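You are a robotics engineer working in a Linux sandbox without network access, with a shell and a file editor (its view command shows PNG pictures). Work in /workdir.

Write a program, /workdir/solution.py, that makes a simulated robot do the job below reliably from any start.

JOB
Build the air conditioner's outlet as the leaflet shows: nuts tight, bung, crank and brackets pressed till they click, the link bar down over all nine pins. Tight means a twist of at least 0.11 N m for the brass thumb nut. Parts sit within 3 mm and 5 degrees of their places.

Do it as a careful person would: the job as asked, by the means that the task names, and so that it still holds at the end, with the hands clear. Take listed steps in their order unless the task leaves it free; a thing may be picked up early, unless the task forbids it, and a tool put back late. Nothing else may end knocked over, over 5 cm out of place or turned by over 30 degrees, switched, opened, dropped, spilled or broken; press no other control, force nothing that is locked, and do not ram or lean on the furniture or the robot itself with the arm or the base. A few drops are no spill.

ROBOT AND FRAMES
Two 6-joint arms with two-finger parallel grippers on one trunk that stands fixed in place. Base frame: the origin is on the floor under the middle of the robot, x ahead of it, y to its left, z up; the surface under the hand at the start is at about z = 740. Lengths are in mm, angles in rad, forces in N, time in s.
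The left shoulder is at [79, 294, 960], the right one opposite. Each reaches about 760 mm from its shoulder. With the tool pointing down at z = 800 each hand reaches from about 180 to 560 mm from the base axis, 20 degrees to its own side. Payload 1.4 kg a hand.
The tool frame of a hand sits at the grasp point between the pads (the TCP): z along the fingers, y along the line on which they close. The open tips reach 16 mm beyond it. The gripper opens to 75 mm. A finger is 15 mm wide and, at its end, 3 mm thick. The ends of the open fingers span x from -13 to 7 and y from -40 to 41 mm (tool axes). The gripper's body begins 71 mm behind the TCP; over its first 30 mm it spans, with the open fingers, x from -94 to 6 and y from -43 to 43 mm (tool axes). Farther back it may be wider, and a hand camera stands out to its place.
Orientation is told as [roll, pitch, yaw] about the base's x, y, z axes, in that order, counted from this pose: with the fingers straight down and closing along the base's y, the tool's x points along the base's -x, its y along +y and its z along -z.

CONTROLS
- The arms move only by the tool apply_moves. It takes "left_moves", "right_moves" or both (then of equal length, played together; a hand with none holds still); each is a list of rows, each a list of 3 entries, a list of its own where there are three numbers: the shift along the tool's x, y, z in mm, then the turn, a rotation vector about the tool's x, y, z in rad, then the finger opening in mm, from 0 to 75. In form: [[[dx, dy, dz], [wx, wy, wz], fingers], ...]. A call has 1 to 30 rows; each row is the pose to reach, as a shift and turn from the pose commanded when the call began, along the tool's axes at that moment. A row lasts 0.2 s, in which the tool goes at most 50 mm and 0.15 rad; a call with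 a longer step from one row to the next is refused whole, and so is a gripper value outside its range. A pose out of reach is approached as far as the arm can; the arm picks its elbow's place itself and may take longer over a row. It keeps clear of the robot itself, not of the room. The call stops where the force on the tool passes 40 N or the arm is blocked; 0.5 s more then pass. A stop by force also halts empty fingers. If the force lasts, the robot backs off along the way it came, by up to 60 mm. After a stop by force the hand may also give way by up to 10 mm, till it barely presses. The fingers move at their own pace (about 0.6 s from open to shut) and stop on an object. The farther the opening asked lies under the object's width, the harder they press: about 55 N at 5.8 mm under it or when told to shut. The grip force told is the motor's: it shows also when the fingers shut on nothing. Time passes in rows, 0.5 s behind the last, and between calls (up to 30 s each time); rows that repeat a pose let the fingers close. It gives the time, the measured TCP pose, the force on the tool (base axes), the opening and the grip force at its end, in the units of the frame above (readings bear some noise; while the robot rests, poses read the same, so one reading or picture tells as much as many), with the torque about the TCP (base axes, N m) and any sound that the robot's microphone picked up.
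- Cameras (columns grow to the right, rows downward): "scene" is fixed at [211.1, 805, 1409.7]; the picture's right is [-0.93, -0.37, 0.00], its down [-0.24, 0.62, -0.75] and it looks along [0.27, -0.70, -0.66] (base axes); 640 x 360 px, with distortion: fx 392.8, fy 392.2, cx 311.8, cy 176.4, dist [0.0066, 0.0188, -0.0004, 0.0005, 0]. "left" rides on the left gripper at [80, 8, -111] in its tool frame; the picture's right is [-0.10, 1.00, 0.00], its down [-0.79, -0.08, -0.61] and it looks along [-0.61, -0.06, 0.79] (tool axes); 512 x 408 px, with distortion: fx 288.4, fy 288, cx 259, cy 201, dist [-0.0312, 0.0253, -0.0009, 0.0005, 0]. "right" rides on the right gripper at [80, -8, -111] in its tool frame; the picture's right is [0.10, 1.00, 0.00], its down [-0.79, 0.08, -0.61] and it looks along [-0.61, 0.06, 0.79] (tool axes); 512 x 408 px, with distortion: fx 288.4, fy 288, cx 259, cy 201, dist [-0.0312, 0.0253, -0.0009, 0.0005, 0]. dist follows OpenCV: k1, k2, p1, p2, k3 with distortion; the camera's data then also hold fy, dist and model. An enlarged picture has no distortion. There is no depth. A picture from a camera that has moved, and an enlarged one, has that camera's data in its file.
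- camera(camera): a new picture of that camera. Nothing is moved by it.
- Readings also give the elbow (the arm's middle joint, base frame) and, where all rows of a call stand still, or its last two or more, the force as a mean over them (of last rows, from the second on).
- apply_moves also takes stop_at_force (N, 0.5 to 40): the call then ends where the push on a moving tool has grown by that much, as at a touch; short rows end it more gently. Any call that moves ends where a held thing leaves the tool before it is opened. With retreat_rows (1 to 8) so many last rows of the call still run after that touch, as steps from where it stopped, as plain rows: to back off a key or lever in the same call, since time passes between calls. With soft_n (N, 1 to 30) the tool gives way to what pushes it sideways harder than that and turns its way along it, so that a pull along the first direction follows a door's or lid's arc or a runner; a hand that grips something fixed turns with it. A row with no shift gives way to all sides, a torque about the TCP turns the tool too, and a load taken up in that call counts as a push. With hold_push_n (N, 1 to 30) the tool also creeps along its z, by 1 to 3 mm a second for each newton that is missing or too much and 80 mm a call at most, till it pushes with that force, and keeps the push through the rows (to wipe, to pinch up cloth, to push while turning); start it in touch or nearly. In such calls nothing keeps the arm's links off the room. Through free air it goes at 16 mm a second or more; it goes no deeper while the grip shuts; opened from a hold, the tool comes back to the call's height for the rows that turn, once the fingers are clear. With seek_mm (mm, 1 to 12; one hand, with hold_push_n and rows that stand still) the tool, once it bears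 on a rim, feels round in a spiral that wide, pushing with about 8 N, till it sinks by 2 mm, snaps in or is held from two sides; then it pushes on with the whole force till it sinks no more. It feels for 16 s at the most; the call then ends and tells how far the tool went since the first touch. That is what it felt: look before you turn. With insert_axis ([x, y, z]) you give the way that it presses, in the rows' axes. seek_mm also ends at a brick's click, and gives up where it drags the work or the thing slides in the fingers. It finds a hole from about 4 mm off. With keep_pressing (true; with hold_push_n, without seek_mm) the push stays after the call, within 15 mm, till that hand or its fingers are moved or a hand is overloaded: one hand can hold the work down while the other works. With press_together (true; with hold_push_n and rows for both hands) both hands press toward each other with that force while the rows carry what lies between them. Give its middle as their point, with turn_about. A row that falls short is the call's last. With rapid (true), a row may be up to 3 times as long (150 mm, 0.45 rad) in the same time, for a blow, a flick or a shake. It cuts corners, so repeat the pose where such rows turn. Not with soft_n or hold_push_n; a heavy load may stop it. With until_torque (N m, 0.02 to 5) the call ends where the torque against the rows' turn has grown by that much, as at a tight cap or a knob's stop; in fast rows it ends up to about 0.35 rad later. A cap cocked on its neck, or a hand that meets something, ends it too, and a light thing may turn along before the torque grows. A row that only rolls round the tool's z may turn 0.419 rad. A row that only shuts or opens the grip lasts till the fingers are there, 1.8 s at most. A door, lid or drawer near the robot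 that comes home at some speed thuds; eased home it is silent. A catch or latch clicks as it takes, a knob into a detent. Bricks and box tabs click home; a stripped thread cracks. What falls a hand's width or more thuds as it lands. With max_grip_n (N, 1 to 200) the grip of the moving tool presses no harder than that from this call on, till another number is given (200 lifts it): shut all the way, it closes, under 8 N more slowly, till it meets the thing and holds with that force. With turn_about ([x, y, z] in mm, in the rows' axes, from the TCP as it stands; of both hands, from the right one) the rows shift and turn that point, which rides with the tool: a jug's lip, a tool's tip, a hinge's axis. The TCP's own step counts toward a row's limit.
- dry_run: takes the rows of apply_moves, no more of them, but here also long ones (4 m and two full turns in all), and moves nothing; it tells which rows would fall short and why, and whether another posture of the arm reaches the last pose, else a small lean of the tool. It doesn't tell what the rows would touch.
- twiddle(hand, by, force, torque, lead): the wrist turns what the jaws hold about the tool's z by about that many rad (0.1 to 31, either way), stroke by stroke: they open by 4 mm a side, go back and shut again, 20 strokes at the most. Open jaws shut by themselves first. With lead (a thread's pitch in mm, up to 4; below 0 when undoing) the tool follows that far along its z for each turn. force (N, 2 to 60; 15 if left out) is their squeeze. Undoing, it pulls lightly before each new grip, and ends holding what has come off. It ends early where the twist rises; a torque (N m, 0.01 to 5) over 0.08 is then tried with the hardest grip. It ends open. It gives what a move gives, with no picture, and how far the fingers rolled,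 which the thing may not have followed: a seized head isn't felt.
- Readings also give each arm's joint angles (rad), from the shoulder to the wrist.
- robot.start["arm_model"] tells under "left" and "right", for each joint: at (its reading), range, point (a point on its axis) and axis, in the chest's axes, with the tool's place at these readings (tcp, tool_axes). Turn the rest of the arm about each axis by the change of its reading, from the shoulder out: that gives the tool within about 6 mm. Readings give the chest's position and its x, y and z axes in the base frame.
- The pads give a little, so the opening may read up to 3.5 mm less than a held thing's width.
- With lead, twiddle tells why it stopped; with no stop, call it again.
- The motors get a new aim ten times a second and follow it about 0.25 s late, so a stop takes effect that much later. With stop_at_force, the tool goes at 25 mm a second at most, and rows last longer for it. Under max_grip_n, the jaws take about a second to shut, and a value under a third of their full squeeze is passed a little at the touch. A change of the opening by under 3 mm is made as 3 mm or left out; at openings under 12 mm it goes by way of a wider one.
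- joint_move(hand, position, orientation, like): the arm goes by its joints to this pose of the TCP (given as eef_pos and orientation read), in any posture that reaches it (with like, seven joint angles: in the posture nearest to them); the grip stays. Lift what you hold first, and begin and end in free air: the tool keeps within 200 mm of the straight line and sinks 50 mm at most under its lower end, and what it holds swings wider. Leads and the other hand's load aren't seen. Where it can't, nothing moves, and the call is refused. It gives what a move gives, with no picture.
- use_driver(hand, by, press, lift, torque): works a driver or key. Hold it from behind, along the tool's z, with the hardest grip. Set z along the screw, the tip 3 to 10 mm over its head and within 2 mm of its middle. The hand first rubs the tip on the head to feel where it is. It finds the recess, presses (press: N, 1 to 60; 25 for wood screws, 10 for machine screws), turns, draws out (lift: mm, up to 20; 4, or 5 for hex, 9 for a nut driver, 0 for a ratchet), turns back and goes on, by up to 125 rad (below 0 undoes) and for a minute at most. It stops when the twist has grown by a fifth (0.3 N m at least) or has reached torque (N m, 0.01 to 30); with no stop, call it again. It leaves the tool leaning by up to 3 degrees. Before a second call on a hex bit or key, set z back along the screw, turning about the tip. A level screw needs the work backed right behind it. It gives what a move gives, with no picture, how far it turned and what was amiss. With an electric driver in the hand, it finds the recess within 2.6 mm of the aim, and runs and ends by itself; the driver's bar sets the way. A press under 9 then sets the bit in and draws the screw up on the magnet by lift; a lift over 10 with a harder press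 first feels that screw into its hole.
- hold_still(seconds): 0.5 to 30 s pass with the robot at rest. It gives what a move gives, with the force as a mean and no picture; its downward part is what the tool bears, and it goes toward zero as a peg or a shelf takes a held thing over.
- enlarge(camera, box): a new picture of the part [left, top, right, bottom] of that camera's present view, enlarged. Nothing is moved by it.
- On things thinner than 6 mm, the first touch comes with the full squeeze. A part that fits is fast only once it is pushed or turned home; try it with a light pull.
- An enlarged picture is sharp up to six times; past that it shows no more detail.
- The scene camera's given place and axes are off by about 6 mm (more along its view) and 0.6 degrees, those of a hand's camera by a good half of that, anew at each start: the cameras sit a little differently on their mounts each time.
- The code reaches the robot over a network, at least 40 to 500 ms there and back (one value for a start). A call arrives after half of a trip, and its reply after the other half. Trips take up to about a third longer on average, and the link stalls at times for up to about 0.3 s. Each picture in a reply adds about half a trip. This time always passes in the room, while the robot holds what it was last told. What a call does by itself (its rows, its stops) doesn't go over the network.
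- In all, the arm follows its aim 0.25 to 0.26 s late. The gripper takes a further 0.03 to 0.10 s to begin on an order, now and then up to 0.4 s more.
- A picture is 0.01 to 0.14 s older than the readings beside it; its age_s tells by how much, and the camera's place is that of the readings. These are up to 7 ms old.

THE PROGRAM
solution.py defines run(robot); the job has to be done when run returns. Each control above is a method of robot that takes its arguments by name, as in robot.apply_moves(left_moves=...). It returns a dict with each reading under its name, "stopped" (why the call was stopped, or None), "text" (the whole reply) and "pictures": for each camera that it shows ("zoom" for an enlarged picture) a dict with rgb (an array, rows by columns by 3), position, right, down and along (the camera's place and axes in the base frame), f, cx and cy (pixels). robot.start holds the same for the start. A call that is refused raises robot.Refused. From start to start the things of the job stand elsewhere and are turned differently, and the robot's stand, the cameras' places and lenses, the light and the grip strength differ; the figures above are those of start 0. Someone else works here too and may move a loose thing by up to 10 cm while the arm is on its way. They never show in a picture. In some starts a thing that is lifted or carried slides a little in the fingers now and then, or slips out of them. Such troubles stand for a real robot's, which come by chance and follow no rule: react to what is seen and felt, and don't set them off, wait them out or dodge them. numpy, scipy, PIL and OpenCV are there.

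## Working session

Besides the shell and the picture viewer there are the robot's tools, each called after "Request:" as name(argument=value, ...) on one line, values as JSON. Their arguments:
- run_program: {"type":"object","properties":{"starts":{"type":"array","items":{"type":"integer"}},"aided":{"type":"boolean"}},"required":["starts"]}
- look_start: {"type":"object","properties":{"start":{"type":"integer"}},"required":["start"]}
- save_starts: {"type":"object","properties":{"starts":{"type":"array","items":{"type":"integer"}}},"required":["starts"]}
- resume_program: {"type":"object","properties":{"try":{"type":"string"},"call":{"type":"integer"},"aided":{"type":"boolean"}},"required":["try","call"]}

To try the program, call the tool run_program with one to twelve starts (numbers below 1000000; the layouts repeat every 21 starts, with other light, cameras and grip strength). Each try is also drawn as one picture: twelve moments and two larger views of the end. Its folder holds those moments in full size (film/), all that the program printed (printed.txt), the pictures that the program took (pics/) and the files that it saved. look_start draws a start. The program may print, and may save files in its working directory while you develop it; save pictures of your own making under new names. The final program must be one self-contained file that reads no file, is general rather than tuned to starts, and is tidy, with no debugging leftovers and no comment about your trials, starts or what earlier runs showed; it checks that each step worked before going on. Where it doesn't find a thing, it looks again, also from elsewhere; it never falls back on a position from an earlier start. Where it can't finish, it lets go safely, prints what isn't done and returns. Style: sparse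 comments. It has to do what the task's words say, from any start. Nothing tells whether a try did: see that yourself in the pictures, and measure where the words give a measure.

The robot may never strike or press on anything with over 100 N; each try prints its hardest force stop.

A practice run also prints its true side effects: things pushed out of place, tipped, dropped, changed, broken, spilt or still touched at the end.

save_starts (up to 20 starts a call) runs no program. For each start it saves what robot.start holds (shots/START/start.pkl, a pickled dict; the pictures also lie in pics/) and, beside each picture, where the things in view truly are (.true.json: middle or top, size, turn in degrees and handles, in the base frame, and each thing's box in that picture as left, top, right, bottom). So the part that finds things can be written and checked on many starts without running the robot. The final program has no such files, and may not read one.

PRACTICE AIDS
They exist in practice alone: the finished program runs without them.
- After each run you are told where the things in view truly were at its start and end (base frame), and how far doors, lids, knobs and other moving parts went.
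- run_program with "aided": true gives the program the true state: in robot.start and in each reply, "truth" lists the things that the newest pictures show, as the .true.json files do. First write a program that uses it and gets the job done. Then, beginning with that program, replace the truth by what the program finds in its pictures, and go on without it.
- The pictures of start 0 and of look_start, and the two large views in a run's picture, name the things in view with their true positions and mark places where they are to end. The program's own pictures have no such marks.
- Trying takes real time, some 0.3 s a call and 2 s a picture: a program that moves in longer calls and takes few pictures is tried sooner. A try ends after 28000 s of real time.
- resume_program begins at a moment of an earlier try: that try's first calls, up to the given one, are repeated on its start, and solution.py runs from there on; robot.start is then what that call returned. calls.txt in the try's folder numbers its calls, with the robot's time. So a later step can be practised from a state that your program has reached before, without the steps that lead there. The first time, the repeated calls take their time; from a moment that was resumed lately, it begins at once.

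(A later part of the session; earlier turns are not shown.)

Request:
run_program(starts=[163,164,165,166,167,168,169,170,171,172,173,174])

```text
start 163: the program ran to its end; ended at 2346 s after 1156 calls; force stops 0; side effects: none; picture: runs/046_start163/film.png
truly, at the start (base frame, mm): air outlet base middle [516.0, 69.0, 759.0], turned -90.0 degrees; vane middle [252.0, 58.0, 774.0], turned 6.0 degrees; vane middle [319.0, 480.0, 774.0], turned 120.0 degrees; vane middle [407.0, 362.0, 778.0], turned -90.0 degrees; vane middle [382.0, 450.0, 774.0], turned 173.0 degrees; vane middle [472.0, 469.0, 774.0], turned -154.0 degrees; vane middle [487.0, 318.0, 778.0], turned -90.0 degrees; vane middle [660.0, 398.0, 774.0], turned -12.0 degrees; vane middle [667.0, 463.0, 774.0], turned 44.0 degrees; swing motor middle [365.0, -329.0, 755.0], turned -71.0 degrees; link bar middle [317.0, 69.0, 763.0], turned -90.0 degrees; louvre middle [390.0, 69.0, 763.0], turned -90.0 degrees; drain bung middle [444.0, -169.0, 749.0], turned -124.0 degrees; brass thumb nut middle [653.0, -284.0, 747.0], turned -17.0 degrees; brass thumb nut middle [484.0, -215.0, 762.0], turned -157.0 degrees; louvre bracket middle [718.0, -299.0, 746.0], turned 138.0 degrees
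truly, at the end (base frame, mm): air outlet base middle [515.0, 72.0, 759.0], turned -91.0 degrees; vane middle [524.0, -23.0, 778.0], turned -92.0 degrees; vane middle [525.0, 17.0, 778.0], turned -92.0 degrees; vane middle [528.0, 177.0, 778.0], turned -91.0 degrees; vane middle [529.0, 257.0, 778.0], turned -92.0 degrees; vane middle [528.0, 217.0, 778.0], turned -91.0 degrees; vane middle [527.0, 137.0, 778.0], turned -91.0 degrees; vane middle [526.0, 56.0, 778.0], turned -91.0 degrees; vane middle [526.0, 97.0, 778.0], turned -91.0 degrees; swing motor middle [525.0, -87.0, 759.0], turned -91.0 degrees; link bar middle [545.0, 84.0, 805.0], turned -91.0 degrees; louvre middle [476.0, 72.0, 771.0], turned -91.0 degrees; drain bung middle [557.0, 91.0, 754.0], turned -92.0 degrees; brass thumb nut middle [524.0, -112.0, 770.0], turned -94.0 degrees; brass thumb nut middle [525.0, -60.0, 770.0], turned -52.0 degrees; louvre bracket middle [472.0, -122.0, 762.0], turned -91.0 degrees
again: the vane does not sit in its place

start 164: the program ran to its end; ended at 2887 s after 1405 calls; force stops 0; side effects: none; picture: runs/046_start164/film.png
truly, at the start (base frame, mm): air outlet base middle [576.0, 100.0, 759.0], turned -90.0 degrees; vane middle [312.0, 403.0, 774.0], turned 171.0 degrees; vane middle [509.0, 514.0, 774.0], turned -29.0 degrees; vane middle [318.0, 238.0, 774.0], turned 172.0 degrees; vane middle [409.0, 519.0, 774.0], turned 155.0 degrees; vane middle [669.0, 508.0, 774.0], turned -91.0 degrees; vane middle [739.0, 417.0, 774.0], turned -126.0 degrees; vane middle [326.0, 470.0, 774.0], turned 38.0 degrees; swing motor middle [489.0, -269.0, 755.0], turned -154.0 degrees; link bar middle [376.0, 95.0, 763.0], turned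 -88.0 degrees; louvre middle [449.0, 98.0, 763.0], turned -88.0 degrees; drain bung middle [694.0, -271.0, 749.0], turned -155.0 degrees; brass thumb nut middle [424.0, -236.0, 762.0], turned -87.0 degrees; brass thumb nut middle [671.0, -118.0, 747.0], turned 21.0 degrees; louvre bracket middle [327.0, -152.0, 746.0], turned -21.0 degrees; louvre bracket middle [473.0, -119.0, 746.0], turned 30.0 degrees
truly, at the end (base frame, mm): air outlet base middle [559.0, 94.0, 759.0], turned -91.0 degrees; vane middle [570.0, 79.0, 778.0], turned -92.0 degrees; vane middle [572.0, 239.0, 778.0], turned -92.0 degrees; vane middle [572.0, 198.0, 778.0], turned -91.0 degrees; vane middle [571.0, 159.0, 778.0], turned -91.0 degrees; vane middle [569.0, 39.0, 778.0], turned -93.0 degrees; vane middle [568.0, -1.0, 778.0], turned -91.0 degrees; vane middle [570.0, 119.0, 778.0], turned -92.0 degrees; vane middle [573.0, 278.0, 778.0], turned -91.0 degrees; swing motor middle [569.0, -65.0, 759.0], turned -91.0 degrees; link bar middle [589.0, 106.0, 805.0], turned -91.0 degrees; louvre middle [520.0, 94.0, 771.0], turned -91.0 degrees; drain bung middle [601.0, 113.0, 754.0], turned -65.0 degrees; brass thumb nut middle [569.0, -39.0, 770.0], turned -170.0 degrees; brass thumb nut middle [568.0, -91.0, 770.0], turned -59.0 degrees; louvre bracket middle [516.0, -101.0, 762.0], turned -91.0 degrees
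again: the vane does not get to its place as it is held

start 165: the program ran to its end; ended at 2263 s after 1069 calls; force stops 0; side effects: none; picture: runs/046_start165/film.png
truly, at the start (base frame, mm): air outlet base middle [476.0, 100.0, 759.0], turned -90.0 degrees; vane middle [298.0, 408.0, 778.0], turned -94.0 degrees; vane middle [294.0, 364.0, 778.0], turned -94.0 degrees; vane middle [667.0, 516.0, 774.0], turned 65.0 degrees; vane middle [228.0, 292.0, 774.0], turned 8.0 degrees; vane middle [574.0, 245.0, 774.0], turned -37.0 degrees; vane middle [227.0, 442.0, 774.0], turned -28.0 degrees; vane middle [430.0, 502.0, 774.0], turned 33.0 degrees; vane middle [342.0, 500.0, 774.0], turned -140.0 degrees; swing motor middle [373.0, -288.0, 755.0], turned 178.0 degrees; link bar middle [266.0, 100.0, 763.0], turned -90.0 degrees; louvre middle [339.0, 100.0, 763.0], turned -90.0 degrees; drain bung middle [215.0, 78.0, 749.0], turned 73.0 degrees; brass thumb nut middle [314.0, -286.0, 747.0], turned 133.0 degrees; brass thumb nut middle [386.0, -67.0, 747.0], turned 125.0 degrees; louvre bracket middle [488.0, -278.0, 746.0], turned 178.0 degrees
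truly, at the end (base frame, mm): air outlet base middle [474.0, 100.0, 759.0], turned -91.0 degrees; vane middle [488.0, 245.0, 778.0], turned -91.0 degrees; vane middle [487.0, 205.0, 778.0], turned -91.0 degrees; vane middle [486.0, 125.0, 778.0], turned -91.0 degrees; vane middle [485.0, 85.0, 778.0], turned -91.0 degrees; vane middle [486.0, 165.0, 778.0], turned -91.0 degrees; vane middle [485.0, 45.0, 778.0], turned -91.0 degrees; vane middle [488.0, 285.0, 778.0], turned -91.0 degrees; vane middle [484.0, 5.0, 778.0], turned -91.0 degrees; swing motor middle [485.0, -58.0, 759.0], turned -91.0 degrees; link bar middle [504.0, 113.0, 805.0], turned -91.0 degrees; louvre middle [435.0, 101.0, 771.0], turned -91.0 degrees; drain bung middle [517.0, 119.0, 754.0], turned -17.0 degrees; brass thumb nut middle [485.0, -32.0, 770.0], turned 39.0 degrees; louvre bracket middle [432.0, -94.0, 762.0], turned -91.0 degrees; louvre bracket middle [438.0, 296.0, 762.0], turned 89.0 degrees

start 166: the program ran to its end; ended at 2558 s after 1241 calls; force stops 0; side effects: none; picture: runs/046_start166/film.png
truly, at the start (base frame, mm): air outlet base middle [521.0, 31.0, 759.0], turned -87.0 degrees; vane middle [305.0, 504.0, 774.0], turned 51.0 degrees; vane middle [481.0, 459.0, 774.0], turned -105.0 degrees; vane middle [394.0, 342.0, 778.0], turned -89.0 degrees; vane middle [395.0, 298.0, 778.0], turned -89.0 degrees; vane middle [600.0, 466.0, 774.0], turned 132.0 degrees; vane middle [259.0, 219.0, 774.0], turned 44.0 degrees; vane middle [642.0, 229.0, 774.0], turned -160.0 degrees; vane middle [408.0, 417.0, 774.0], turned 100.0 degrees; swing motor middle [398.0, -364.0, 755.0], turned -118.0 degrees; link bar middle [316.0, 25.0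, 763.0], turned -89.0 degrees; louvre middle [389.0, 26.0, 763.0], turned -89.0 degrees; drain bung middle [497.0, -248.0, 752.0], turned -90.0 degrees; brass thumb nut middle [569.0, -325.0, 747.0], turned 112.0 degrees; brass thumb nut middle [265.0, -325.0, 747.0], turned -165.0 degrees; louvre bracket middle [648.0, -13.0, 746.0], turned 82.0 degrees
truly, at the end (base frame, mm): air outlet base middle [517.0, 34.0, 759.0], turned -88.0 degrees; vane middle [531.0, -20.0, 778.0], turned -88.0 degrees; vane middle [522.0, 220.0, 778.0], turned -90.0 degrees; vane middle [524.0, 180.0, 778.0], turned -89.0 degrees; vane middle [525.0, 139.0, 778.0], turned -89.0 degrees; vane middle [528.0, 60.0, 778.0], turned -89.0 degrees; vane middle [532.0, -60.0, 778.0], turned -88.0 degrees; vane middle [527.0, 100.0, 778.0], turned -88.0 degrees; vane middle [529.0, 19.0, 778.0], turned -88.0 degrees; swing motor middle [536.0, -123.0, 759.0], turned -88.0 degrees; link bar middle [548.0, 49.0, 805.0], turned -88.0 degrees; louvre middle [478.0, 33.0, 771.0], turned -88.0 degrees; drain bung middle [559.0, 56.0, 754.0], turned -163.0 degrees; brass thumb nut middle [535.0, -97.0, 770.0], turned -16.0 degrees; brass thumb nut middle [537.0, -149.0, 770.0], turned 57.0 degrees; louvre bracket middle [485.0, -162.0, 762.0], turned 92.0 degrees

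start 167: the program ran to its end; ended at 2325 s after 1208 calls; force stops 0; side effects: none; picture: runs/046_start167/film.png
truly, at the start (base frame, mm): air outlet base middle [526.0, 100.0, 759.0], turned -90.0 degrees; vane middle [417.0, 486.0, 774.0], turned 76.0 degrees; vane middle [313.0, 513.0, 774.0], turned -88.0 degrees; vane middle [486.0, 330.0, 774.0], turned 91.0 degrees; vane middle [407.0, 368.0, 778.0], turned -90.0 degrees; vane middle [680.0, 424.0, 774.0], turned -12.0 degrees; vane middle [626.0, 491.0, 774.0], turned -90.0 degrees; vane middle [301.0, 323.0, 774.0], turned -96.0 degrees; vane middle [619.0, 293.0, 774.0], turned -4.0 degrees; swing motor middle [470.0, -309.0, 755.0], turned 85.0 degrees; link bar middle [325.0, 113.0, 763.0], turned -93.0 degrees; louvre middle [398.0, 109.0, 763.0], turned -93.0 degrees; drain bung middle [611.0, -217.0, 748.0], turned 74.0 degrees; brass thumb nut middle [371.0, -237.0, 747.0], turned -33.0 degrees; brass thumb nut middle [320.0, -111.0, 747.0], turned -37.0 degrees; louvre bracket middle [628.0, -13.0, 746.0], turned 50.0 degrees
truly, at the end (base frame, mm): air outlet base middle [514.0, 106.0, 759.0], turned -92.0 degrees; vane middle [524.0, 51.0, 778.0], turned -91.0 degrees; vane middle [530.0, 291.0, 778.0], turned -91.0 degrees; vane middle [525.0, 91.0, 778.0], turned -91.0 degrees; vane middle [528.0, 211.0, 778.0], turned -92.0 degrees; vane middle [527.0, 131.0, 778.0], turned -92.0 degrees; vane middle [523.0, 11.0, 778.0], turned -92.0 degrees; vane middle [530.0, 251.0, 778.0], turned -92.0 degrees; vane middle [528.0, 171.0, 778.0], turned -91.0 degrees; swing motor middle [523.0, -52.0, 759.0], turned -91.0 degrees; link bar middle [545.0, 118.0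, 805.0], turned -91.0 degrees; louvre middle [476.0, 108.0, 771.0], turned -92.0 degrees; drain bung middle [557.0, 125.0, 754.0], turned 163.0 degrees; brass thumb nut middle [522.0, -78.0, 770.0], turned 169.0 degrees; brass thumb nut middle [524.0, -26.0, 770.0], turned 132.0 degrees; louvre bracket middle [481.0, 302.0, 762.0], turned 88.0 degrees

start 168: the program ran to its end; ended at 2337 s after 1190 calls; force stops 0; side effects: none; picture: runs/046_start168/film.png
truly, at the start (base frame, mm): air outlet base middle [519.0, 47.0, 759.0], turned -87.0 degrees; vane middle [681.0, 448.0, 774.0], turned 61.0 degrees; vane middle [334.0, 307.0, 778.0], turned -87.0 degrees; vane middle [277.0, 450.0, 774.0], turned 156.0 degrees; vane middle [384.0, 417.0, 774.0], turned -97.0 degrees; vane middle [476.0, 422.0, 774.0], turned 94.0 degrees; vane middle [270.0, 368.0, 774.0], turned 17.0 degrees; vane middle [572.0, 362.0, 778.0], turned -87.0 degrees; vane middle [730.0, 205.0, 774.0], turned 142.0 degrees; swing motor middle [297.0, -333.0, 755.0], turned -46.0 degrees; link bar middle [306.0, 65.0, 763.0], turned -94.0 degrees; louvre middle [378.0, 60.0, 763.0], turned -94.0 degrees; drain bung middle [480.0, -325.0, 749.0], turned 137.0 degrees; brass thumb nut middle [250.0, 75.0, 747.0], turned -150.0 degrees; brass thumb nut middle [623.0, -145.0, 747.0], turned 91.0 degrees; louvre bracket middle [607.0, -339.0, 746.0], turned 165.0 degrees
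truly, at the end (base frame, mm): air outlet base middle [516.0, 48.0, 759.0], turned -89.0 degrees; vane middle [527.0, 74.0, 778.0], turned -89.0 degrees; vane middle [525.0, 194.0, 778.0], turned -89.0 degrees; vane middle [528.0, 33.0, 778.0], turned -89.0 degrees; vane middle [524.0, 234.0, 778.0], turned -89.0 degrees; vane middle [529.0, -6.0, 778.0], turned -89.0 degrees; vane middle [529.0, -46.0, 778.0], turned -88.0 degrees; vane middle [525.0, 154.0, 778.0], turned -89.0 degrees; vane middle [526.0, 114.0, 778.0], turned -89.0 degrees; swing motor middle [532.0, -109.0, 759.0], turned -88.0 degrees; link bar middle [547.0, 62.0, 805.0], turned -89.0 degrees; louvre middle [477.0, 47.0, 771.0], turned -89.0 degrees; drain bung middle [558.0, 69.0, 754.0], turned 17.0 degrees; brass thumb nut middle [533.0, -135.0, 770.0], turned 59.0 degrees; brass thumb nut middle [532.0, -83.0, 770.0], turned 83.0 degrees; louvre bracket middle [481.0, -147.0, 762.0], turned -89.0 degrees

start 169: the program ran to its end; ended at 2525 s after 1242 calls; force stops 0; side effects: none; picture: runs/046_start169/film.png
truly, at the start (base frame, mm): air outlet base middle [476.0, 100.0, 759.0], turned -90.0 degrees; vane middle [197.0, 376.0, 774.0], turned 48.0 degrees; vane middle [263.0, 511.0, 774.0], turned -168.0 degrees; vane middle [408.0, 532.0, 774.0], turned -53.0 degrees; vane middle [593.0, 266.0, 774.0], turned 128.0 degrees; vane middle [473.0, 544.0, 774.0], turned -166.0 degrees; vane middle [325.0, 531.0, 774.0], turned 13.0 degrees; vane middle [612.0, 365.0, 774.0], turned -116.0 degrees; vane middle [518.0, 378.0, 778.0], turned -90.0 degrees; swing motor middle [591.0, -148.0, 755.0], turned -120.0 degrees; link bar middle [283.0, 107.0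, 763.0], turned -88.0 degrees; louvre middle [356.0, 109.0, 763.0], turned -88.0 degrees; drain bung middle [399.0, -277.0, 749.0], turned -98.0 degrees; brass thumb nut middle [481.0, -186.0, 762.0], turned 169.0 degrees; brass thumb nut middle [311.0, -156.0, 762.0], turned -171.0 degrees; louvre bracket middle [302.0, -291.0, 746.0], turned 61.0 degrees
truly, at the end (base frame, mm): air outlet base middle [476.0, 85.0, 759.0], turned -89.0 degrees; vane middle [487.0, 110.0, 778.0], turned -90.0 degrees; vane middle [488.0, 70.0, 778.0], turned -89.0 degrees; vane middle [489.0, -10.0, 778.0], turned -89.0 degrees; vane middle [487.0, 150.0, 778.0], turned -89.0 degrees; vane middle [485.0, 270.0, 778.0], turned -90.0 degrees; vane middle [489.0, 30.0, 778.0], turned -90.0 degrees; vane middle [485.0, 230.0, 778.0], turned -90.0 degrees; vane middle [486.0, 190.0, 778.0], turned -89.0 degrees; swing motor middle [492.0, -73.0, 759.0], turned -89.0 degrees; link bar middle [507.0, 98.0, 805.0], turned -89.0 degrees; louvre middle [438.0, 85.0, 771.0], turned -89.0 degrees; drain bung middle [518.0, 106.0, 754.0], turned -160.0 degrees; brass thumb nut middle [492.0, -46.0, 770.0], turned 74.0 degrees; brass thumb nut middle [493.0, -98.0, 770.0], turned 103.0 degrees; louvre bracket middle [434.0, 280.0, 762.0], turned -89.0 degrees

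start 170: the program ran to its end; ended at 1550 s after 997 calls; force stops 3, the hardest at 40 N; side effects: none; picture: runs/046_start170/film.png
truly, at the start (base frame, mm): air outlet base middle [692.0, 9.0, 759.0], turned -88.0 degrees; vane middle [386.0, 426.0, 774.0], turned 165.0 degrees; vane middle [525.0, 424.0, 774.0], turned -178.0 degrees; vane middle [507.0, 312.0, 778.0], turned -90.0 degrees; vane middle [376.0, 169.0, 774.0], turned -1.0 degrees; vane middle [588.0, 457.0, 774.0], turned -145.0 degrees; vane middle [587.0, 268.0, 778.0], turned -90.0 degrees; vane middle [736.0, 374.0, 774.0], turned -29.0 degrees; vane middle [600.0, 390.0, 774.0], turned -94.0 degrees; swing motor middle [371.0, -322.0, 755.0], turned -103.0 degrees; link bar middle [446.0, 32.0, 763.0], turned -99.0 degrees; louvre middle [518.0, 20.0, 763.0], turned -99.0 degrees; drain bung middle [370.0, -388.0, 749.0], turned 72.0 degrees; brass thumb nut middle [711.0, -373.0, 747.0], turned -154.0 degrees; brass thumb nut middle [427.0, -233.0, 747.0], turned 8.0 degrees; louvre bracket middle [753.0, -269.0, 746.0], turned 0.0 degrees
truly, at the end (base frame, mm): air outlet base middle [612.0, -6.0, 759.0], turned -91.0 degrees; vane middle [386.0, 426.0, 774.0], turned 165.0 degrees; vane middle [525.0, 424.0, 774.0], turned -178.0 degrees; vane middle [507.0, 312.0, 778.0], turned -90.0 degrees; vane middle [376.0, 169.0, 774.0], turned -1.0 degrees; vane middle [588.0, 457.0, 774.0], turned -145.0 degrees; vane middle [587.0, 268.0, 778.0], turned -90.0 degrees; vane middle [736.0, 374.0, 774.0], turned -29.0 degrees; vane middle [600.0, 390.0, 774.0], turned -94.0 degrees; swing motor middle [623.0, -164.0, 759.0], turned -91.0 degrees; link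 bar middle [432.0, 27.0, 763.0], turned -94.0 degrees; louvre middle [505.0, 22.0, 763.0], turned -94.0 degrees; drain bung middle [655.0, 13.0, 754.0], turned 57.0 degrees; brass thumb nut middle [711.0, -373.0, 747.0], turned -154.0 degrees; brass thumb nut middle [689.0, -141.0, 749.0], turned 10.0 degrees; louvre bracket middle [753.0, -269.0, 746.0], turned 0.0 degrees
again: the nut is not where it seemed to be
again: the fingers did not close on the nut
again: the fingers did not close on the nut
again: the fingers did not close on the nut
again: the fingers did not close on the nut
again: the fingers did not close on the nut
again: the fingers did not close on the nut
again: the fingers did not close on the nut
again: the fingers did not close on the nut
again: the fingers did not close on the nut
again: the fingers did not close on the nut
again: the fingers did not close on the nut
again: the fingers did not close on the nut
again: the fingers did not close on the nut
again: the fingers did not close on the nut
again: the fingers did not close on the nut
again: the fingers did not close on the nut
again: the fingers did not close on the nut
again: the fingers did not close on the nut
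again: the fingers did not close on the nut
again: the fingers did not close on the nut
again: the fingers did not close on the nut
again: the arm was stopped
stopped: the nut could not be fitted
not done: nut
not done: nut
not done: crank
not done: vane
not done: vane
not done: vane
not done: vane
not done: vane
not done: vane
not done: vane
not done: vane
not done: link bar
not done: bracket
not done: bracket
not done: louvre

start 171: the program ran to its end; ended at 2817 s after 1353 calls; force stops 0; side effects: none; picture: runs/046_start171/film.png
truly, at the start (base frame, mm): air outlet base middle [575.0, -40.0, 759.0], turned -94.0 degrees; vane middle [292.0, 194.0, 774.0], turned -140.0 degrees; vane middle [313.0, 90.0, 774.0], turned 6.0 degrees; vane middle [755.0, 256.0, 774.0], turned -5.0 degrees; vane middle [706.0, 58.0, 774.0], turned 5.0 degrees; vane middle [377.0, 409.0, 774.0], turned 122.0 degrees; vane middle [442.0, 355.0, 774.0], turned 31.0 degrees; vane middle [706.0, 130.0, 774.0], turned 138.0 degrees; vane middle [510.0, 352.0, 774.0], turned -61.0 degrees; swing motor middle [704.0, -170.0, 755.0], turned -70.0 degrees; link bar middle [366.0, -50.0, 763.0], turned -90.0 degrees; louvre middle [439.0, -50.0, 763.0], turned -90.0 degrees; drain bung middle [356.0, -435.0, 749.0], turned 20.0 degrees; brass thumb nut middle [329.0, -150.0, 747.0], turned -83.0 degrees; brass thumb nut middle [507.0, -401.0, 749.0], turned 1.0 degrees; louvre bracket middle [782.0, -372.0, 746.0], turned -141.0 degrees
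truly, at the end (base frame, mm): air outlet base middle [541.0, -40.0, 759.0], turned -95.0 degrees; vane middle [568.0, 143.0, 778.0], turned -95.0 degrees; vane middle [544.0, -135.0, 778.0], turned -96.0 degrees; vane middle [551.0, -56.0, 778.0], turned -95.0 degrees; vane middle [558.0, 24.0, 778.0], turned -96.0 degrees; vane middle [554.0, -15.0, 778.0], turned -96.0 degrees; vane middle [547.0, -95.0, 778.0], turned -96.0 degrees; vane middle [561.0, 64.0, 778.0], turned -96.0 degrees; vane middle [565.0, 104.0, 778.0], turned -95.0 degrees; swing motor middle [540.0, -198.0, 759.0], turned -95.0 degrees; link bar middle [573.0, -30.0, 805.0], turned -95.0 degrees; louvre middle [502.0, -37.0, 771.0], turned -95.0 degrees; drain bung middle [584.0, -23.0, 754.0], turned -32.0 degrees; brass thumb nut middle [542.0, -172.0, 770.0], turned 25.0 degrees; brass thumb nut middle [537.0, -224.0, 770.0], turned -117.0 degrees; louvre bracket middle [520.0, 158.0, 762.0], turned -95.0 degrees
again: the fingers did not close on the motor

start 172: the program ran to its end; ended at 2820 s after 1190 calls; force stops 0; side effects: none; picture: runs/046_start172/film.png
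truly, at the start (base frame, mm): air outlet base middle [547.0, -62.0, 759.0], turned 91.0 degrees; vane middle [338.0, 255.0, 778.0], turned -86.0 degrees; vane middle [341.0, 211.0, 778.0], turned -86.0 degrees; vane middle [379.0, 394.0, 774.0], turned -29.0 degrees; vane middle [267.0, 228.0, 774.0], turned -162.0 degrees; vane middle [462.0, 343.0, 774.0], turned 102.0 degrees; vane middle [272.0, 44.0, 774.0], turned 157.0 degrees; vane middle [679.0, -64.0, 774.0], turned 1.0 degrees; vane middle [727.0, 212.0, 774.0], turned -137.0 degrees; swing motor middle [650.0, -356.0, 755.0], turned -175.0 degrees; link bar middle [343.0, -79.0, 763.0], turned -85.0 degrees; louvre middle [416.0, -73.0, 763.0], turned -85.0 degrees; drain bung middle [271.0, -333.0, 749.0], turned 113.0 degrees; brass thumb nut middle [352.0, -464.0, 747.0], turned 1.0 degrees; brass thumb nut middle [361.0, -316.0, 762.0], turned 147.0 degrees; louvre bracket middle [492.0, -350.0, 762.0], turned -7.0 degrees
truly, at the end (base frame, mm): air outlet base middle [508.0, -67.0, 759.0], turned 90.0 degrees; vane middle [497.0, -12.0, 778.0], turned 90.0 degrees; vane middle [496.0, -252.0, 778.0], turned 89.0 degrees; vane middle [497.0, -52.0, 778.0], turned 91.0 degrees; vane middle [498.0, 28.0, 778.0], turned 90.0 degrees; vane middle [496.0, -172.0, 778.0], turned 89.0 degrees; vane middle [496.0, -132.0, 778.0], turned 90.0 degrees; vane middle [497.0, -92.0, 778.0], turned 90.0 degrees; swing motor middle [496.0, 91.0, 759.0], turned 89.0 degrees; link bar middle [478.0, -81.0, 805.0], turned 90.0 degrees; louvre middle [548.0, -67.0, 771.0], turned 90.0 degrees; drain bung middle [466.0, -87.0, 754.0], turned 79.0 degrees; brass thumb nut middle [496.0, 117.0, 770.0], turned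 54.0 degrees; brass thumb nut middle [496.0, 65.0, 770.0], turned 169.0 degrees; louvre bracket middle [546.0, -262.0, 762.0], turned 90.0 degrees; louvre bracket middle [548.0, 128.0, 762.0], turned 90.0 degrees

start 173: the program ran to its end; ended at 2376 s after 1222 calls; force stops 0; side effects: none; picture: runs/046_start173/film.png
truly, at the start (base frame, mm): air outlet base middle [500.0, 59.0, 759.0], turned -96.0 degrees; vane middle [309.0, 457.0, 774.0], turned -47.0 degrees; vane middle [201.0, 201.0, 774.0], turned 0.0 degrees; vane middle [250.0, 260.0, 774.0], turned -79.0 degrees; vane middle [586.0, 436.0, 774.0], turned -81.0 degrees; vane middle [222.0, 460.0, 774.0], turned -19.0 degrees; vane middle [441.0, 463.0, 774.0], turned 143.0 degrees; vane middle [517.0, 362.0, 778.0], turned -90.0 degrees; vane middle [517.0, 318.0, 778.0], turned -90.0 degrees; swing motor middle [296.0, -328.0, 755.0], turned 31.0 degrees; link bar middle [252.0, 29.0, 763.0], turned -88.0 degrees; louvre middle [325.0, 32.0, 763.0], turned -88.0 degrees; drain bung middle [205.0, -94.0, 749.0], turned 86.0 degrees; brass thumb nut middle [588.0, -261.0, 747.0], turned -126.0 degrees; brass thumb nut middle [434.0, -314.0, 747.0], turned 134.0 degrees; louvre bracket middle [379.0, -170.0, 746.0], turned 110.0 degrees
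truly, at the end (base frame, mm): air outlet base middle [498.0, 59.0, 759.0], turned -98.0 degrees; vane middle [534.0, 241.0, 778.0], turned -98.0 degrees; vane middle [507.0, 42.0, 778.0], turned -98.0 degrees; vane middle [496.0, -36.0, 778.0], turned -98.0 degrees; vane middle [529.0, 201.0, 778.0], turned -98.0 degrees; vane middle [512.0, 83.0, 778.0], turned -98.0 degrees; vane middle [502.0, 3.0, 778.0], turned -98.0 degrees; vane middle [523.0, 161.0, 778.0], turned -97.0 degrees; vane middle [518.0, 122.0, 778.0], turned -98.0 degrees; swing motor middle [490.0, -99.0, 759.0], turned -97.0 degrees; link bar middle [530.0, 68.0, 805.0], turned -98.0 degrees; louvre middle [459.0, 64.0, 771.0], turned -98.0 degrees; drain bung middle [542.0, 73.0, 754.0], turned 168.0 degrees; brass thumb nut middle [493.0, -74.0, 770.0], turned -106.0 degrees; brass thumb nut middle [486.0, -125.0, 770.0], turned 156.0 degrees; louvre bracket middle [485.0, 257.0, 762.0], turned 82.0 degrees
again: the crank is not where it seemed to be
again: the vane has slipped out of the fingers
again: the arm was stopped
again: the arm was stopped

start 174: the program ran to its end; ended at 2963 s after 1299 calls; force stops 0; side effects: none; picture: runs/046_start174/film.png
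truly, at the start (base frame, mm): air outlet base middle [503.0, -26.0, 759.0], turned -90.0 degrees; vane middle [313.0, 402.0, 774.0], turned 60.0 degrees; vane middle [433.0, 423.0, 774.0], turned -72.0 degrees; vane middle [518.0, 439.0, 774.0], turned 50.0 degrees; vane middle [498.0, 379.0, 774.0], turned 102.0 degrees; vane middle [611.0, 167.0, 774.0], turned 26.0 degrees; vane middle [626.0, -41.0, 774.0], turned -29.0 degrees; vane middle [607.0, 433.0, 774.0], turned 110.0 degrees; swing motor middle [627.0, -125.0, 755.0], turned 54.0 degrees; link bar middle [289.0, 17.0, 763.0], turned -89.0 degrees; louvre middle [362.0, 18.0, 763.0], turned -89.0 degrees; drain bung middle [304.0, -211.0, 749.0], turned -128.0 degrees; brass thumb nut middle [391.0, -251.0, 747.0], turned -124.0 degrees; brass thumb nut middle [385.0, -410.0, 747.0], turned 50.0 degrees; louvre bracket middle [642.0, -274.0, 746.0], turned 94.0 degrees; louvre bracket middle [503.0, -419.0, 746.0], turned 143.0 degrees
truly, at the end (base frame, mm): air outlet base middle [505.0, -20.0, 759.0], turned -92.0 degrees; vane middle [522.0, 125.0, 778.0], turned -92.0 degrees; vane middle [514.0, -75.0, 778.0], turned -92.0 degrees; vane middle [523.0, 165.0, 778.0], turned -93.0 degrees; vane middle [513.0, -116.0, 778.0], turned -92.0 degrees; vane middle [516.0, -35.0, 778.0], turned -92.0 degrees; vane middle [519.0, 44.0, 778.0], turned -92.0 degrees; vane middle [520.0, 84.0, 778.0], turned -92.0 degrees; vane middle [517.0, 5.0, 778.0], turned -93.0 degrees; swing motor middle [512.0, -179.0, 759.0], turned -92.0 degrees; link bar middle [536.0, -7.0, 805.0], turned -92.0 degrees; louvre middle [466.0, -19.0, 771.0], turned -92.0 degrees; drain bung middle [548.0, -2.0, 754.0],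 turned 47.0 degrees; brass thumb nut middle [513.0, -152.0, 770.0], turned 57.0 degrees; brass thumb nut middle [511.0, -204.0, 770.0], turned -49.0 degrees; louvre bracket middle [474.0, 176.0, 762.0], turned 87.0 degrees
again: the crank has slipped out of the fingers
```

```bash
cd /workdir; ls; grep -n -i -E "nut|!|PRINT" runs/046_start170/out.txt | head -120
```

```text
build.sh
cal.py
cal1.pkl
cal2.py
cal3.py
cal4.py
cover.py
dev.py
final_044.py
finger.pkl
lastpics.py
lg.sh
m_base.py
m_base2.py
m_finger.py
m_finger2.py
m_more.py
m_more2.py
m_more3.py
m_parts.py
mk.sh
mock.py
mont.py
obs.pkl
off.py
out.txt
pics
refit.py
runs
shots
solution.py
src
src_021
src_022
src_023
src_024
src_024b
src_025
src_026
src_027
src_028
src_032
src_035
src_036
src_037
src_038
src_040
src_042
src_043
src_044
src_045
src_046
src_before_025
start0
t_a4.py
t_bar.py
t_belief.py
t_bench.py
t_col.py
t_col2.py
t_dark.py
t_e.py
t_env.py
t_far.py
t_fing.py
t_flip.py
t_id.py
t_lie.py
t_margin.py
t_mine.py
t_pb.py
t_plan.py
t_prior.py
t_prior2.py
t_prior3.py
t_rest.py
t_scene.py
t_show.py
t_st.py
t_st2.py
t_st3.py
t_st4.py
t_sv.py
t_sv2.py
t_v.py
t_w.py
t_white.py
t_white2.py
t_white3.py
t_white4.py
t_why.py
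t_wr.py
truth.py
v
46:  85 c51   thing nut [ 426.1 -234.6  739.9] y-0 t0 w1.43
47:  85 c51   thing nut [ 708.6 -375.1  739.9] y0 t0 w1.41
55: 117 c52     ! r F [ 0.8 -0.4  0.1] M [0.0, -0.01, 0.01] z981.4 w 32.4
56: 121 c53     ! r F [-8.  -1.6 -0.1] M [-0.02, 0.02, 0.02] z822.6 w 32.4
57: 122 c54     ! r F [-6.2 -2.3  1.2] M [-0.01, 0.01, -0.02] z810.8 w 32.4
60: 126 c56     ! r F [ 4.8  2.4 -0.7] M [-0.02, 0.01, 0.0] z780.4 w 32.4
63: 131 c58     ! r F [-5.2 -0.9  0. ] M [0.03, 0.0, -0.01] z764.9 w 32.4
65: 132 c59     ! r F [ 4.9  1.7 -0.8] M [0.01, 0.03, 0.01] z762.6 w 32.4
66: 134 c60     ! r F [ 5.4  0.3 -1.8] M [0.02, 0.02, 0.06] z762.6 w 32.4
67: 136 c61     ! r F [-2.1 -1.4  0.2] M [0.01, -0.02, 0.01] z763.9 w 32.4
68: 137 c62     ! r F [ 0.1  0.  -0.3] M [-0.08, 0.05, -0.03] z763.8 w 17.4
69: 144 c63     ! r F [ 5.6  0.4 -0.7] M [0.02, 0.05, -0.4] z763.9 w 17.4
70: 146 c64     ! r F [3.3 1.  0.7] M [0.1, -0.05, -0.43] z764.2 w 17.4
71: 148 c65     ! r F [ 4.7 -0.5 -0.8] M [0.16, -0.02, -0.35] z764.1 w 17.4
72: 150 c66     ! r F [-2.7 -0.5 -0.4] M [0.04, -0.1, -0.02] z763.5 w 17.4
73: 150 c67     ! r F [ 0.6 -0.6 -0.7] M [0.0, 0.01, -0.05] z764.0 w 32.4
74: 153 c68     ! r F [ 2.1  1.2 -0.2] M [-0.02, 0.01, -0.03] z808.2 w 32.4
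115: 226 c111   thing nut [ 426.1 -234.6  739.9] y-0 t0 w1.43
116: 226 c111   thing nut [ 708.6 -375.1  739.9] y0 t0 w1.41
158: 299 c139     ! r F [-2.  -1.   3.4] M [0.01, -0.05, -0.04] z772.8 w 15.3
159: 300 c140     ! r F [7.3 3.4 6.1] M [-0.04, 0.02, 0.01] z770.4 w 15.3
160: 301 c141     ! r F [3.6 1.5 9.2] M [0.03, -0.03, 0.0] z767.9 w 15.3
161: 302 c142     ! r F [-2.2 -1.  13.3] M [0.05, -0.04, -0.05] z765.8 w 15.3
162: 303 c143     ! r F [ 0.1  1.1 15.2] M [0.11, -0.14, 0.11] z763.7 w 15.3
163: 304 c144     ! r F [ 1.5  0.8 16.1] M [0.09, -0.16, 0.0] z759.9 w 15.3
164: 305 c145     ! r F [ 1.5  0.3 19.6] M [0.09, -0.11, 0.16] z756.8 w 15.3
165: 305 c146     ! r F [ 6.1  3.2 22. ] M [0.06, -0.1, 0.06] z753.5 w 15.3 heard: snap
166: 306 c147     ! r F [ 3.3  3.1 11.1] M [0.13, -0.2, -0.05] z761.2 w 15.3
167: 307 c148     ! r F [-5.  -2.5  7.4] M [0.13, -0.13, 0.0] z762.9 w 15.3
168: 308 c149     ! r F [-6.  -3.1  4.9] M [0.06, -0.13, -0.06] z765.7 w 15.3
169: 309 c150     ! r F [7.6 3.5 1.6] M [-0.02, 0.15, -0.03] z767.3 w 15.3
172: 311 c151     ! r F [-6.  -2.8  1. ] M [0.03, 0.0, -0.05] z768.3 w 21.3 right hand out of reach, approached as far as the arm can: row 1 (row 1: the arm is stretched; short by 0.0 mm and 0.052 rad)
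221: 360 c183 FIT nut [132.   13.   23.3] cpu147
225: 367 c186   forget nut [ 426.1 -234.6  739.9] y-0 t0
226: 367 c186   forget nut [ 426.1 -234.6  739.9] y-0 t0
227: 367 c186 PRINT again: the nut is not where it seemed to be
232: 372 c190     v78 see nut 0.97/85 s0 [ 0.   0.  -0.2 -0.1  0.5 -0.2] 
233: 372 c190   examine nut True [ 466.3 -197.3  740. ] y-0 t0 w1.44
234: 372 c190  carry nut right w19.8 cost4.3 from [ 461.  -197.3  761.1] y180 t30 to [ 609.7 -127.8  783.7] y163 t30 base
236: 377 c193     v79 see nut 0.92/86 s2 [-1.5  0.8  0.6 -0.1  0.5 -0. ] 
238: 380 c195     v80 see nut 0.97/90 s1 [-0.9 -0.   0.5 -0.2  0.3 -0. ] 
239: 383 c197     v81 see nut 0.93/123 s4 [-0.8  0.7  0.8 -0.2  0.1 -0. ] 
240: 388 c201     v82 held nut 0.95/88 s2 [ 0.6 -0.1 -1.9  0.4  0.3  0.8] 
246: 392 c205     v84 held nut 0.99/43 s0 [-0.1  0.   0.   0.1  0.2  0. ] 
250: 395 c207     v85 held nut 0.97/54 s0 [ 0.1 -0.  -0.2  0.1  0.1  0.2] 
254: 398 c209     v86 held nut 0.99/59 s0 [ 0.  -0.  -0.1  0.1 -0.1  0.1] 
261: 404 c214     v88 see nut 0.96/82 s0 [ 0.   0.2  0.6  0.2  0.7 -0.2] 
262: 404 c214  measure nut [131.8  13.1  28.8] [-0.6  0.2 75. ] ray [-1.8 -7.4  6.4] base [603.9   4.4] -92.2
269: 411 c218     v90 see nut 0.95/90 s0 [ 0.4 -0.3  0.3 -0.7  0.3 -0.1] 
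270: 411 c218  measure nut [132.2  13.4  29. ] [-0.2 -0.6 -0. ] ray [ 8.2 -1.4  5.6] base [608.8   4.6] -92.5
274: 415 c221     v92 see nut 0.92/95 s0 [ 0.3 -0.6  0.2 -0.7  0.2 -0. ] 
275: 415 c221  measure nut [132.3  13.3  29.1] [-0.2 -0.6 -0. ] ray [ 8.9 -1.3  4.3] base [609.7   5. ] -92.4
280: 438 c232     v94 see nut 0.33/83 s17 [-6.   0.4 -1.6  0.7 -1.7 -0. ] BAD
281: 438 c232  measure nut None ray [ 8.8 -2.1  4.2] base [617.3   6.5] -90.9
285: 446 c238     v96 see nut 0.32/88 s22 [-6.9  0.9  2.  -0.2 -1.2 -0. ] BAD
286: 446 c238  measure nut None ray [ 8.2 -2.2  5.2] base [622.3   7.7] -90.9
290: 450 c241     v98 see nut 0.31/53 s25 [ -5.   -0.5 -10.8   0.6  -1.9  -0. ] BAD
291: 450 c241  measure nut None ray [ 8.8 -2.2  4.1] base [625.8   8. ] -90.9
295: 456 c247     v100 see nut 0.33/72 s21 [-4.7 -0.  -9.2 -0.3 -1.9 -0. ] BAD
296: 456 c247  measure nut None ray [ 8.1 -2.2  5.4] base [625.8   7.7] -91.0
300: 460 c250     v102 see nut 0.34/88 s20 [-6.3  1.8  0.4 -0.4 -1.4 -0. ] BAD
301: 460 c250  measure nut None ray [ 8.8 -2.1  4.3] base [624.9   7.3] -90.9
302: 464 c252     ! r F [ 0.9  1.  -3.8] M [0.02, 0.02, 0.0] z787.1 w 29.1 stopped in row 5 (right hand): the force on the tool passed its limit at 40 N (the readings are from after the stop); the commanded pose is now the me
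303: 464 c252 PRINT again: the fingers did not close on the nut
308: 468 c256     v104 see nut 0.29/90 s4 [-2.4  0.4  2.4  0.4 -1.2 -0. ] BAD
309: 468 c256  measure nut None ray [ 8.7 -1.3  4.7] base [614.5   6.5] -91.0
313: 472 c259     v106 see nut 0.45/76 s27 [-7.4 -0.  -4.8 -0.7 -0.9 -0. ] BAD
314: 472 c259  measure nut None ray [ 9.3 -2.2  2.8] base [613.3   4.2] -91.1
319: 495 c270     v108 see nut 0.38/81 s13 [ 3.9  0.   7.5 -0.3  1.2 -0. ] BAD
320: 495 c270  measure nut None ray [ 9.2 -2.5  3. ] base [614.9   4. ] -90.7
324: 510 c280     v110 see nut 0.42/89 s24 [-7.3  0.4 -1.1  0.1 -1.  -0. ] BAD
325: 510 c280  measure nut None ray [ 8.7 -2.2  4.4] base [614.3   4.6] -90.7
329: 514 c283     v112 see nut 0.45/80 s13 [ 4.5 -0.5  5.1 -1.2  0.7 -0. ] BAD
330: 514 c283  measure nut None ray [ 9.3 -2.4  2.8] base [614.3   4.2] -90.8
334: 523 c290     v114 see nut 0.37/88 s25 [-7.1  1.  -4.   0.9 -1.  -0. ] BAD
335: 523 c290  measure nut None ray [ 8.8 -2.3  4.3] base [614.2   4.5] -90.8
339: 527 c293     v116 see nut 0.39/78 s28 [-7.4 -0.1 -4.4  1.7 -2.   0. ] BAD
340: 527 c293  measure nut None ray [ 9.3 -2.3  2.9] base [614.1   4.1] -90.9
341: 536 c297 PRINT again: the fingers did not close on the nut
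346: 539 c301     v118 see nut 0.32/76 s24 [-6.5  0.5 -5.8 -0.5 -2.2 -0. ] BAD
347: 539 c301  measure nut None ray [ 8.1 -2.5  5.3] base [618.7   4.3] -90.9
351: 543 c304     v120 see nut 0.34/62 s24 [-5.2 -1.  -9.6  0.5 -2.4 -0. ] BAD
352: 543 c304  measure nut None ray [ 8.7 -2.2  4.5] base [621.1   5.4] -90.8
353: 556 c310     ! r F [ 7.4  0.7 -1.5] M [0.0, 0.01, -0.02] z785.1 w 29.1 stopped in row 2 (right hand): the force on the tool passed its limit at 40 N (the readings are from after the stop); the commanded pose is now the me
357: 560 c315     v122 see nut 0.40/71 s16 [-4.1 -0.6 -7.9 -0.9 -2.1  0. ] BAD
358: 560 c315  measure nut None ray [ 8.1 -1.9  5.6] base [622.    6.9] -91.4
362: 564 c318     v124 see nut 0.33/69 s21 [-6.5  1.9  0.9 -0.7 -0.7 -0. ] BAD
363: 564 c318  measure nut None ray [ 8.8 -2.   4.4] base [622.1   6.5] -91.5
367: 581 c329     v126 see nut 0.32/74 s32 [-7.2 -0.  -8.4 -1.1 -1.6 -0. ] BAD
368: 581 c329  measure nut None ray [ 8.1 -2.3  5.5] base [623.5   6.5] -91.6
372: 585 c332     v128 see nut 0.33/73 s24 [-7.2  0.7  1.7 -1.2 -1.1 -0. ] BAD
373: 585 c332  measure nut None ray [ 8.7 -2.   4.5] base [621.8   6.1] -91.5
374: 596 c337 PRINT again: the fingers did not close on the nut
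379: 600 c341     v130 see nut 0.31/87 s2 [-0.7  1.6 -2.7 -0.6  0.4  0. ] BAD
380: 600 c341  measure nut None ray [ 9.  -1.   4.2] base [616.2   4. ] -91.8
384: 604 c344     v132 see nut 0.36/100 s9 [ 3.  -0.2  6.5  1.3 -0.2 -0. ] BAD
385: 604 c344  measure nut None ray [ 9.5 -1.2  2.8] base [612.4   3.8] -91.7
389: 621 c355     v134 see nut 0.32/90 s2 [-1.8  0.3 -1.9  0.2 -1.1 -0. ] BAD
390: 621 c355  measure nut None ray [ 9.  -1.3  4.3] base [612.2   3.5] -91.7
394: 625 c358     v136 see nut 0.37/99 s10 [ 1.4 -2.4  8.6  0.9 -0.2  0. ] BAD
395: 625 c358  measure nut None ray [ 9.5 -1.3  2.9] base [611.8   3.2] -91.7
399: 637 c366     v138 see nut 0.26/87 s9 [-4.4  1.   0.2 -0.  -1.1  0. ] BAD
400: 637 c366  measure nut None ray [ 8.9 -1.3  4.3] base [612.3   2.6] -91.7
404: 641 c369     v140 see nut 0.43/75 s27 [-6.3  2.2  7.4 -0.6 -1.9  0. ] BAD
405: 641 c369  measure nut None ray [ 9.5 -1.4  2.8] base [612.7   2.8] -91.7
406: 649 c372 PRINT again: the fingers did not close on the nut
411: 652 c376     v142 see nut 0.30/91 s5 [-2.5 -0.5  3.  -0.  -1.7 -0. ] BAD
412: 652 c376  measure nut None ray [ 8.6 -1.4  4.9] base [615.6   2.7] -91.7
416: 656 c379     v144 see nut 0.34/96 s4 [-1.9  1.   0.7  1.1 -1.8 -0. ] BAD
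417: 656 c379  measure nut None ray [ 9.2 -1.4  3.7] base [616.    4.2] -91.5
421: 670 c389     v146 see nut 0.34/91 s16 [-3.2  0.7  9.3 -1.1 -1.8 -0. ] BAD
422: 670 c389  measure nut None ray [ 8.7 -1.5  4.8] base [617.5   4.1] -91.7
426: 674 c392     v148 see nut 0.34/80 s8 [-4.1 -0.2 -2.3 -0.1 -0.5  0. ] BAD
427: 674 c392  measure nut None ray [ 9.2 -1.2  3.8] base [617.4   3.9] -91.7
431: 691 c403     v150 see nut 0.28/91 s10 [-2.4 -0.9  7.6 -1.9 -0.4 -0. ] BAD
432: 691 c403  measure nut None ray [ 8.6 -1.3  4.9] base [618.7   3.5] -91.8
436: 695 c406     v152 see nut 0.39/80 s8 [-3.9  0.9 -2.9 -0.5 -0.6 -0. ] BAD
437: 695 c406  measure nut None ray [ 9.2 -1.2  3.8] base [618.4   3.9] -91.6
438: 709 c413 PRINT again: the fingers did not close on the nut
443: 712 c417     v154 see nut 0.29/87 s8 [-4.1  0.8  2.  -0.6 -0.8 -0. ] BAD
```

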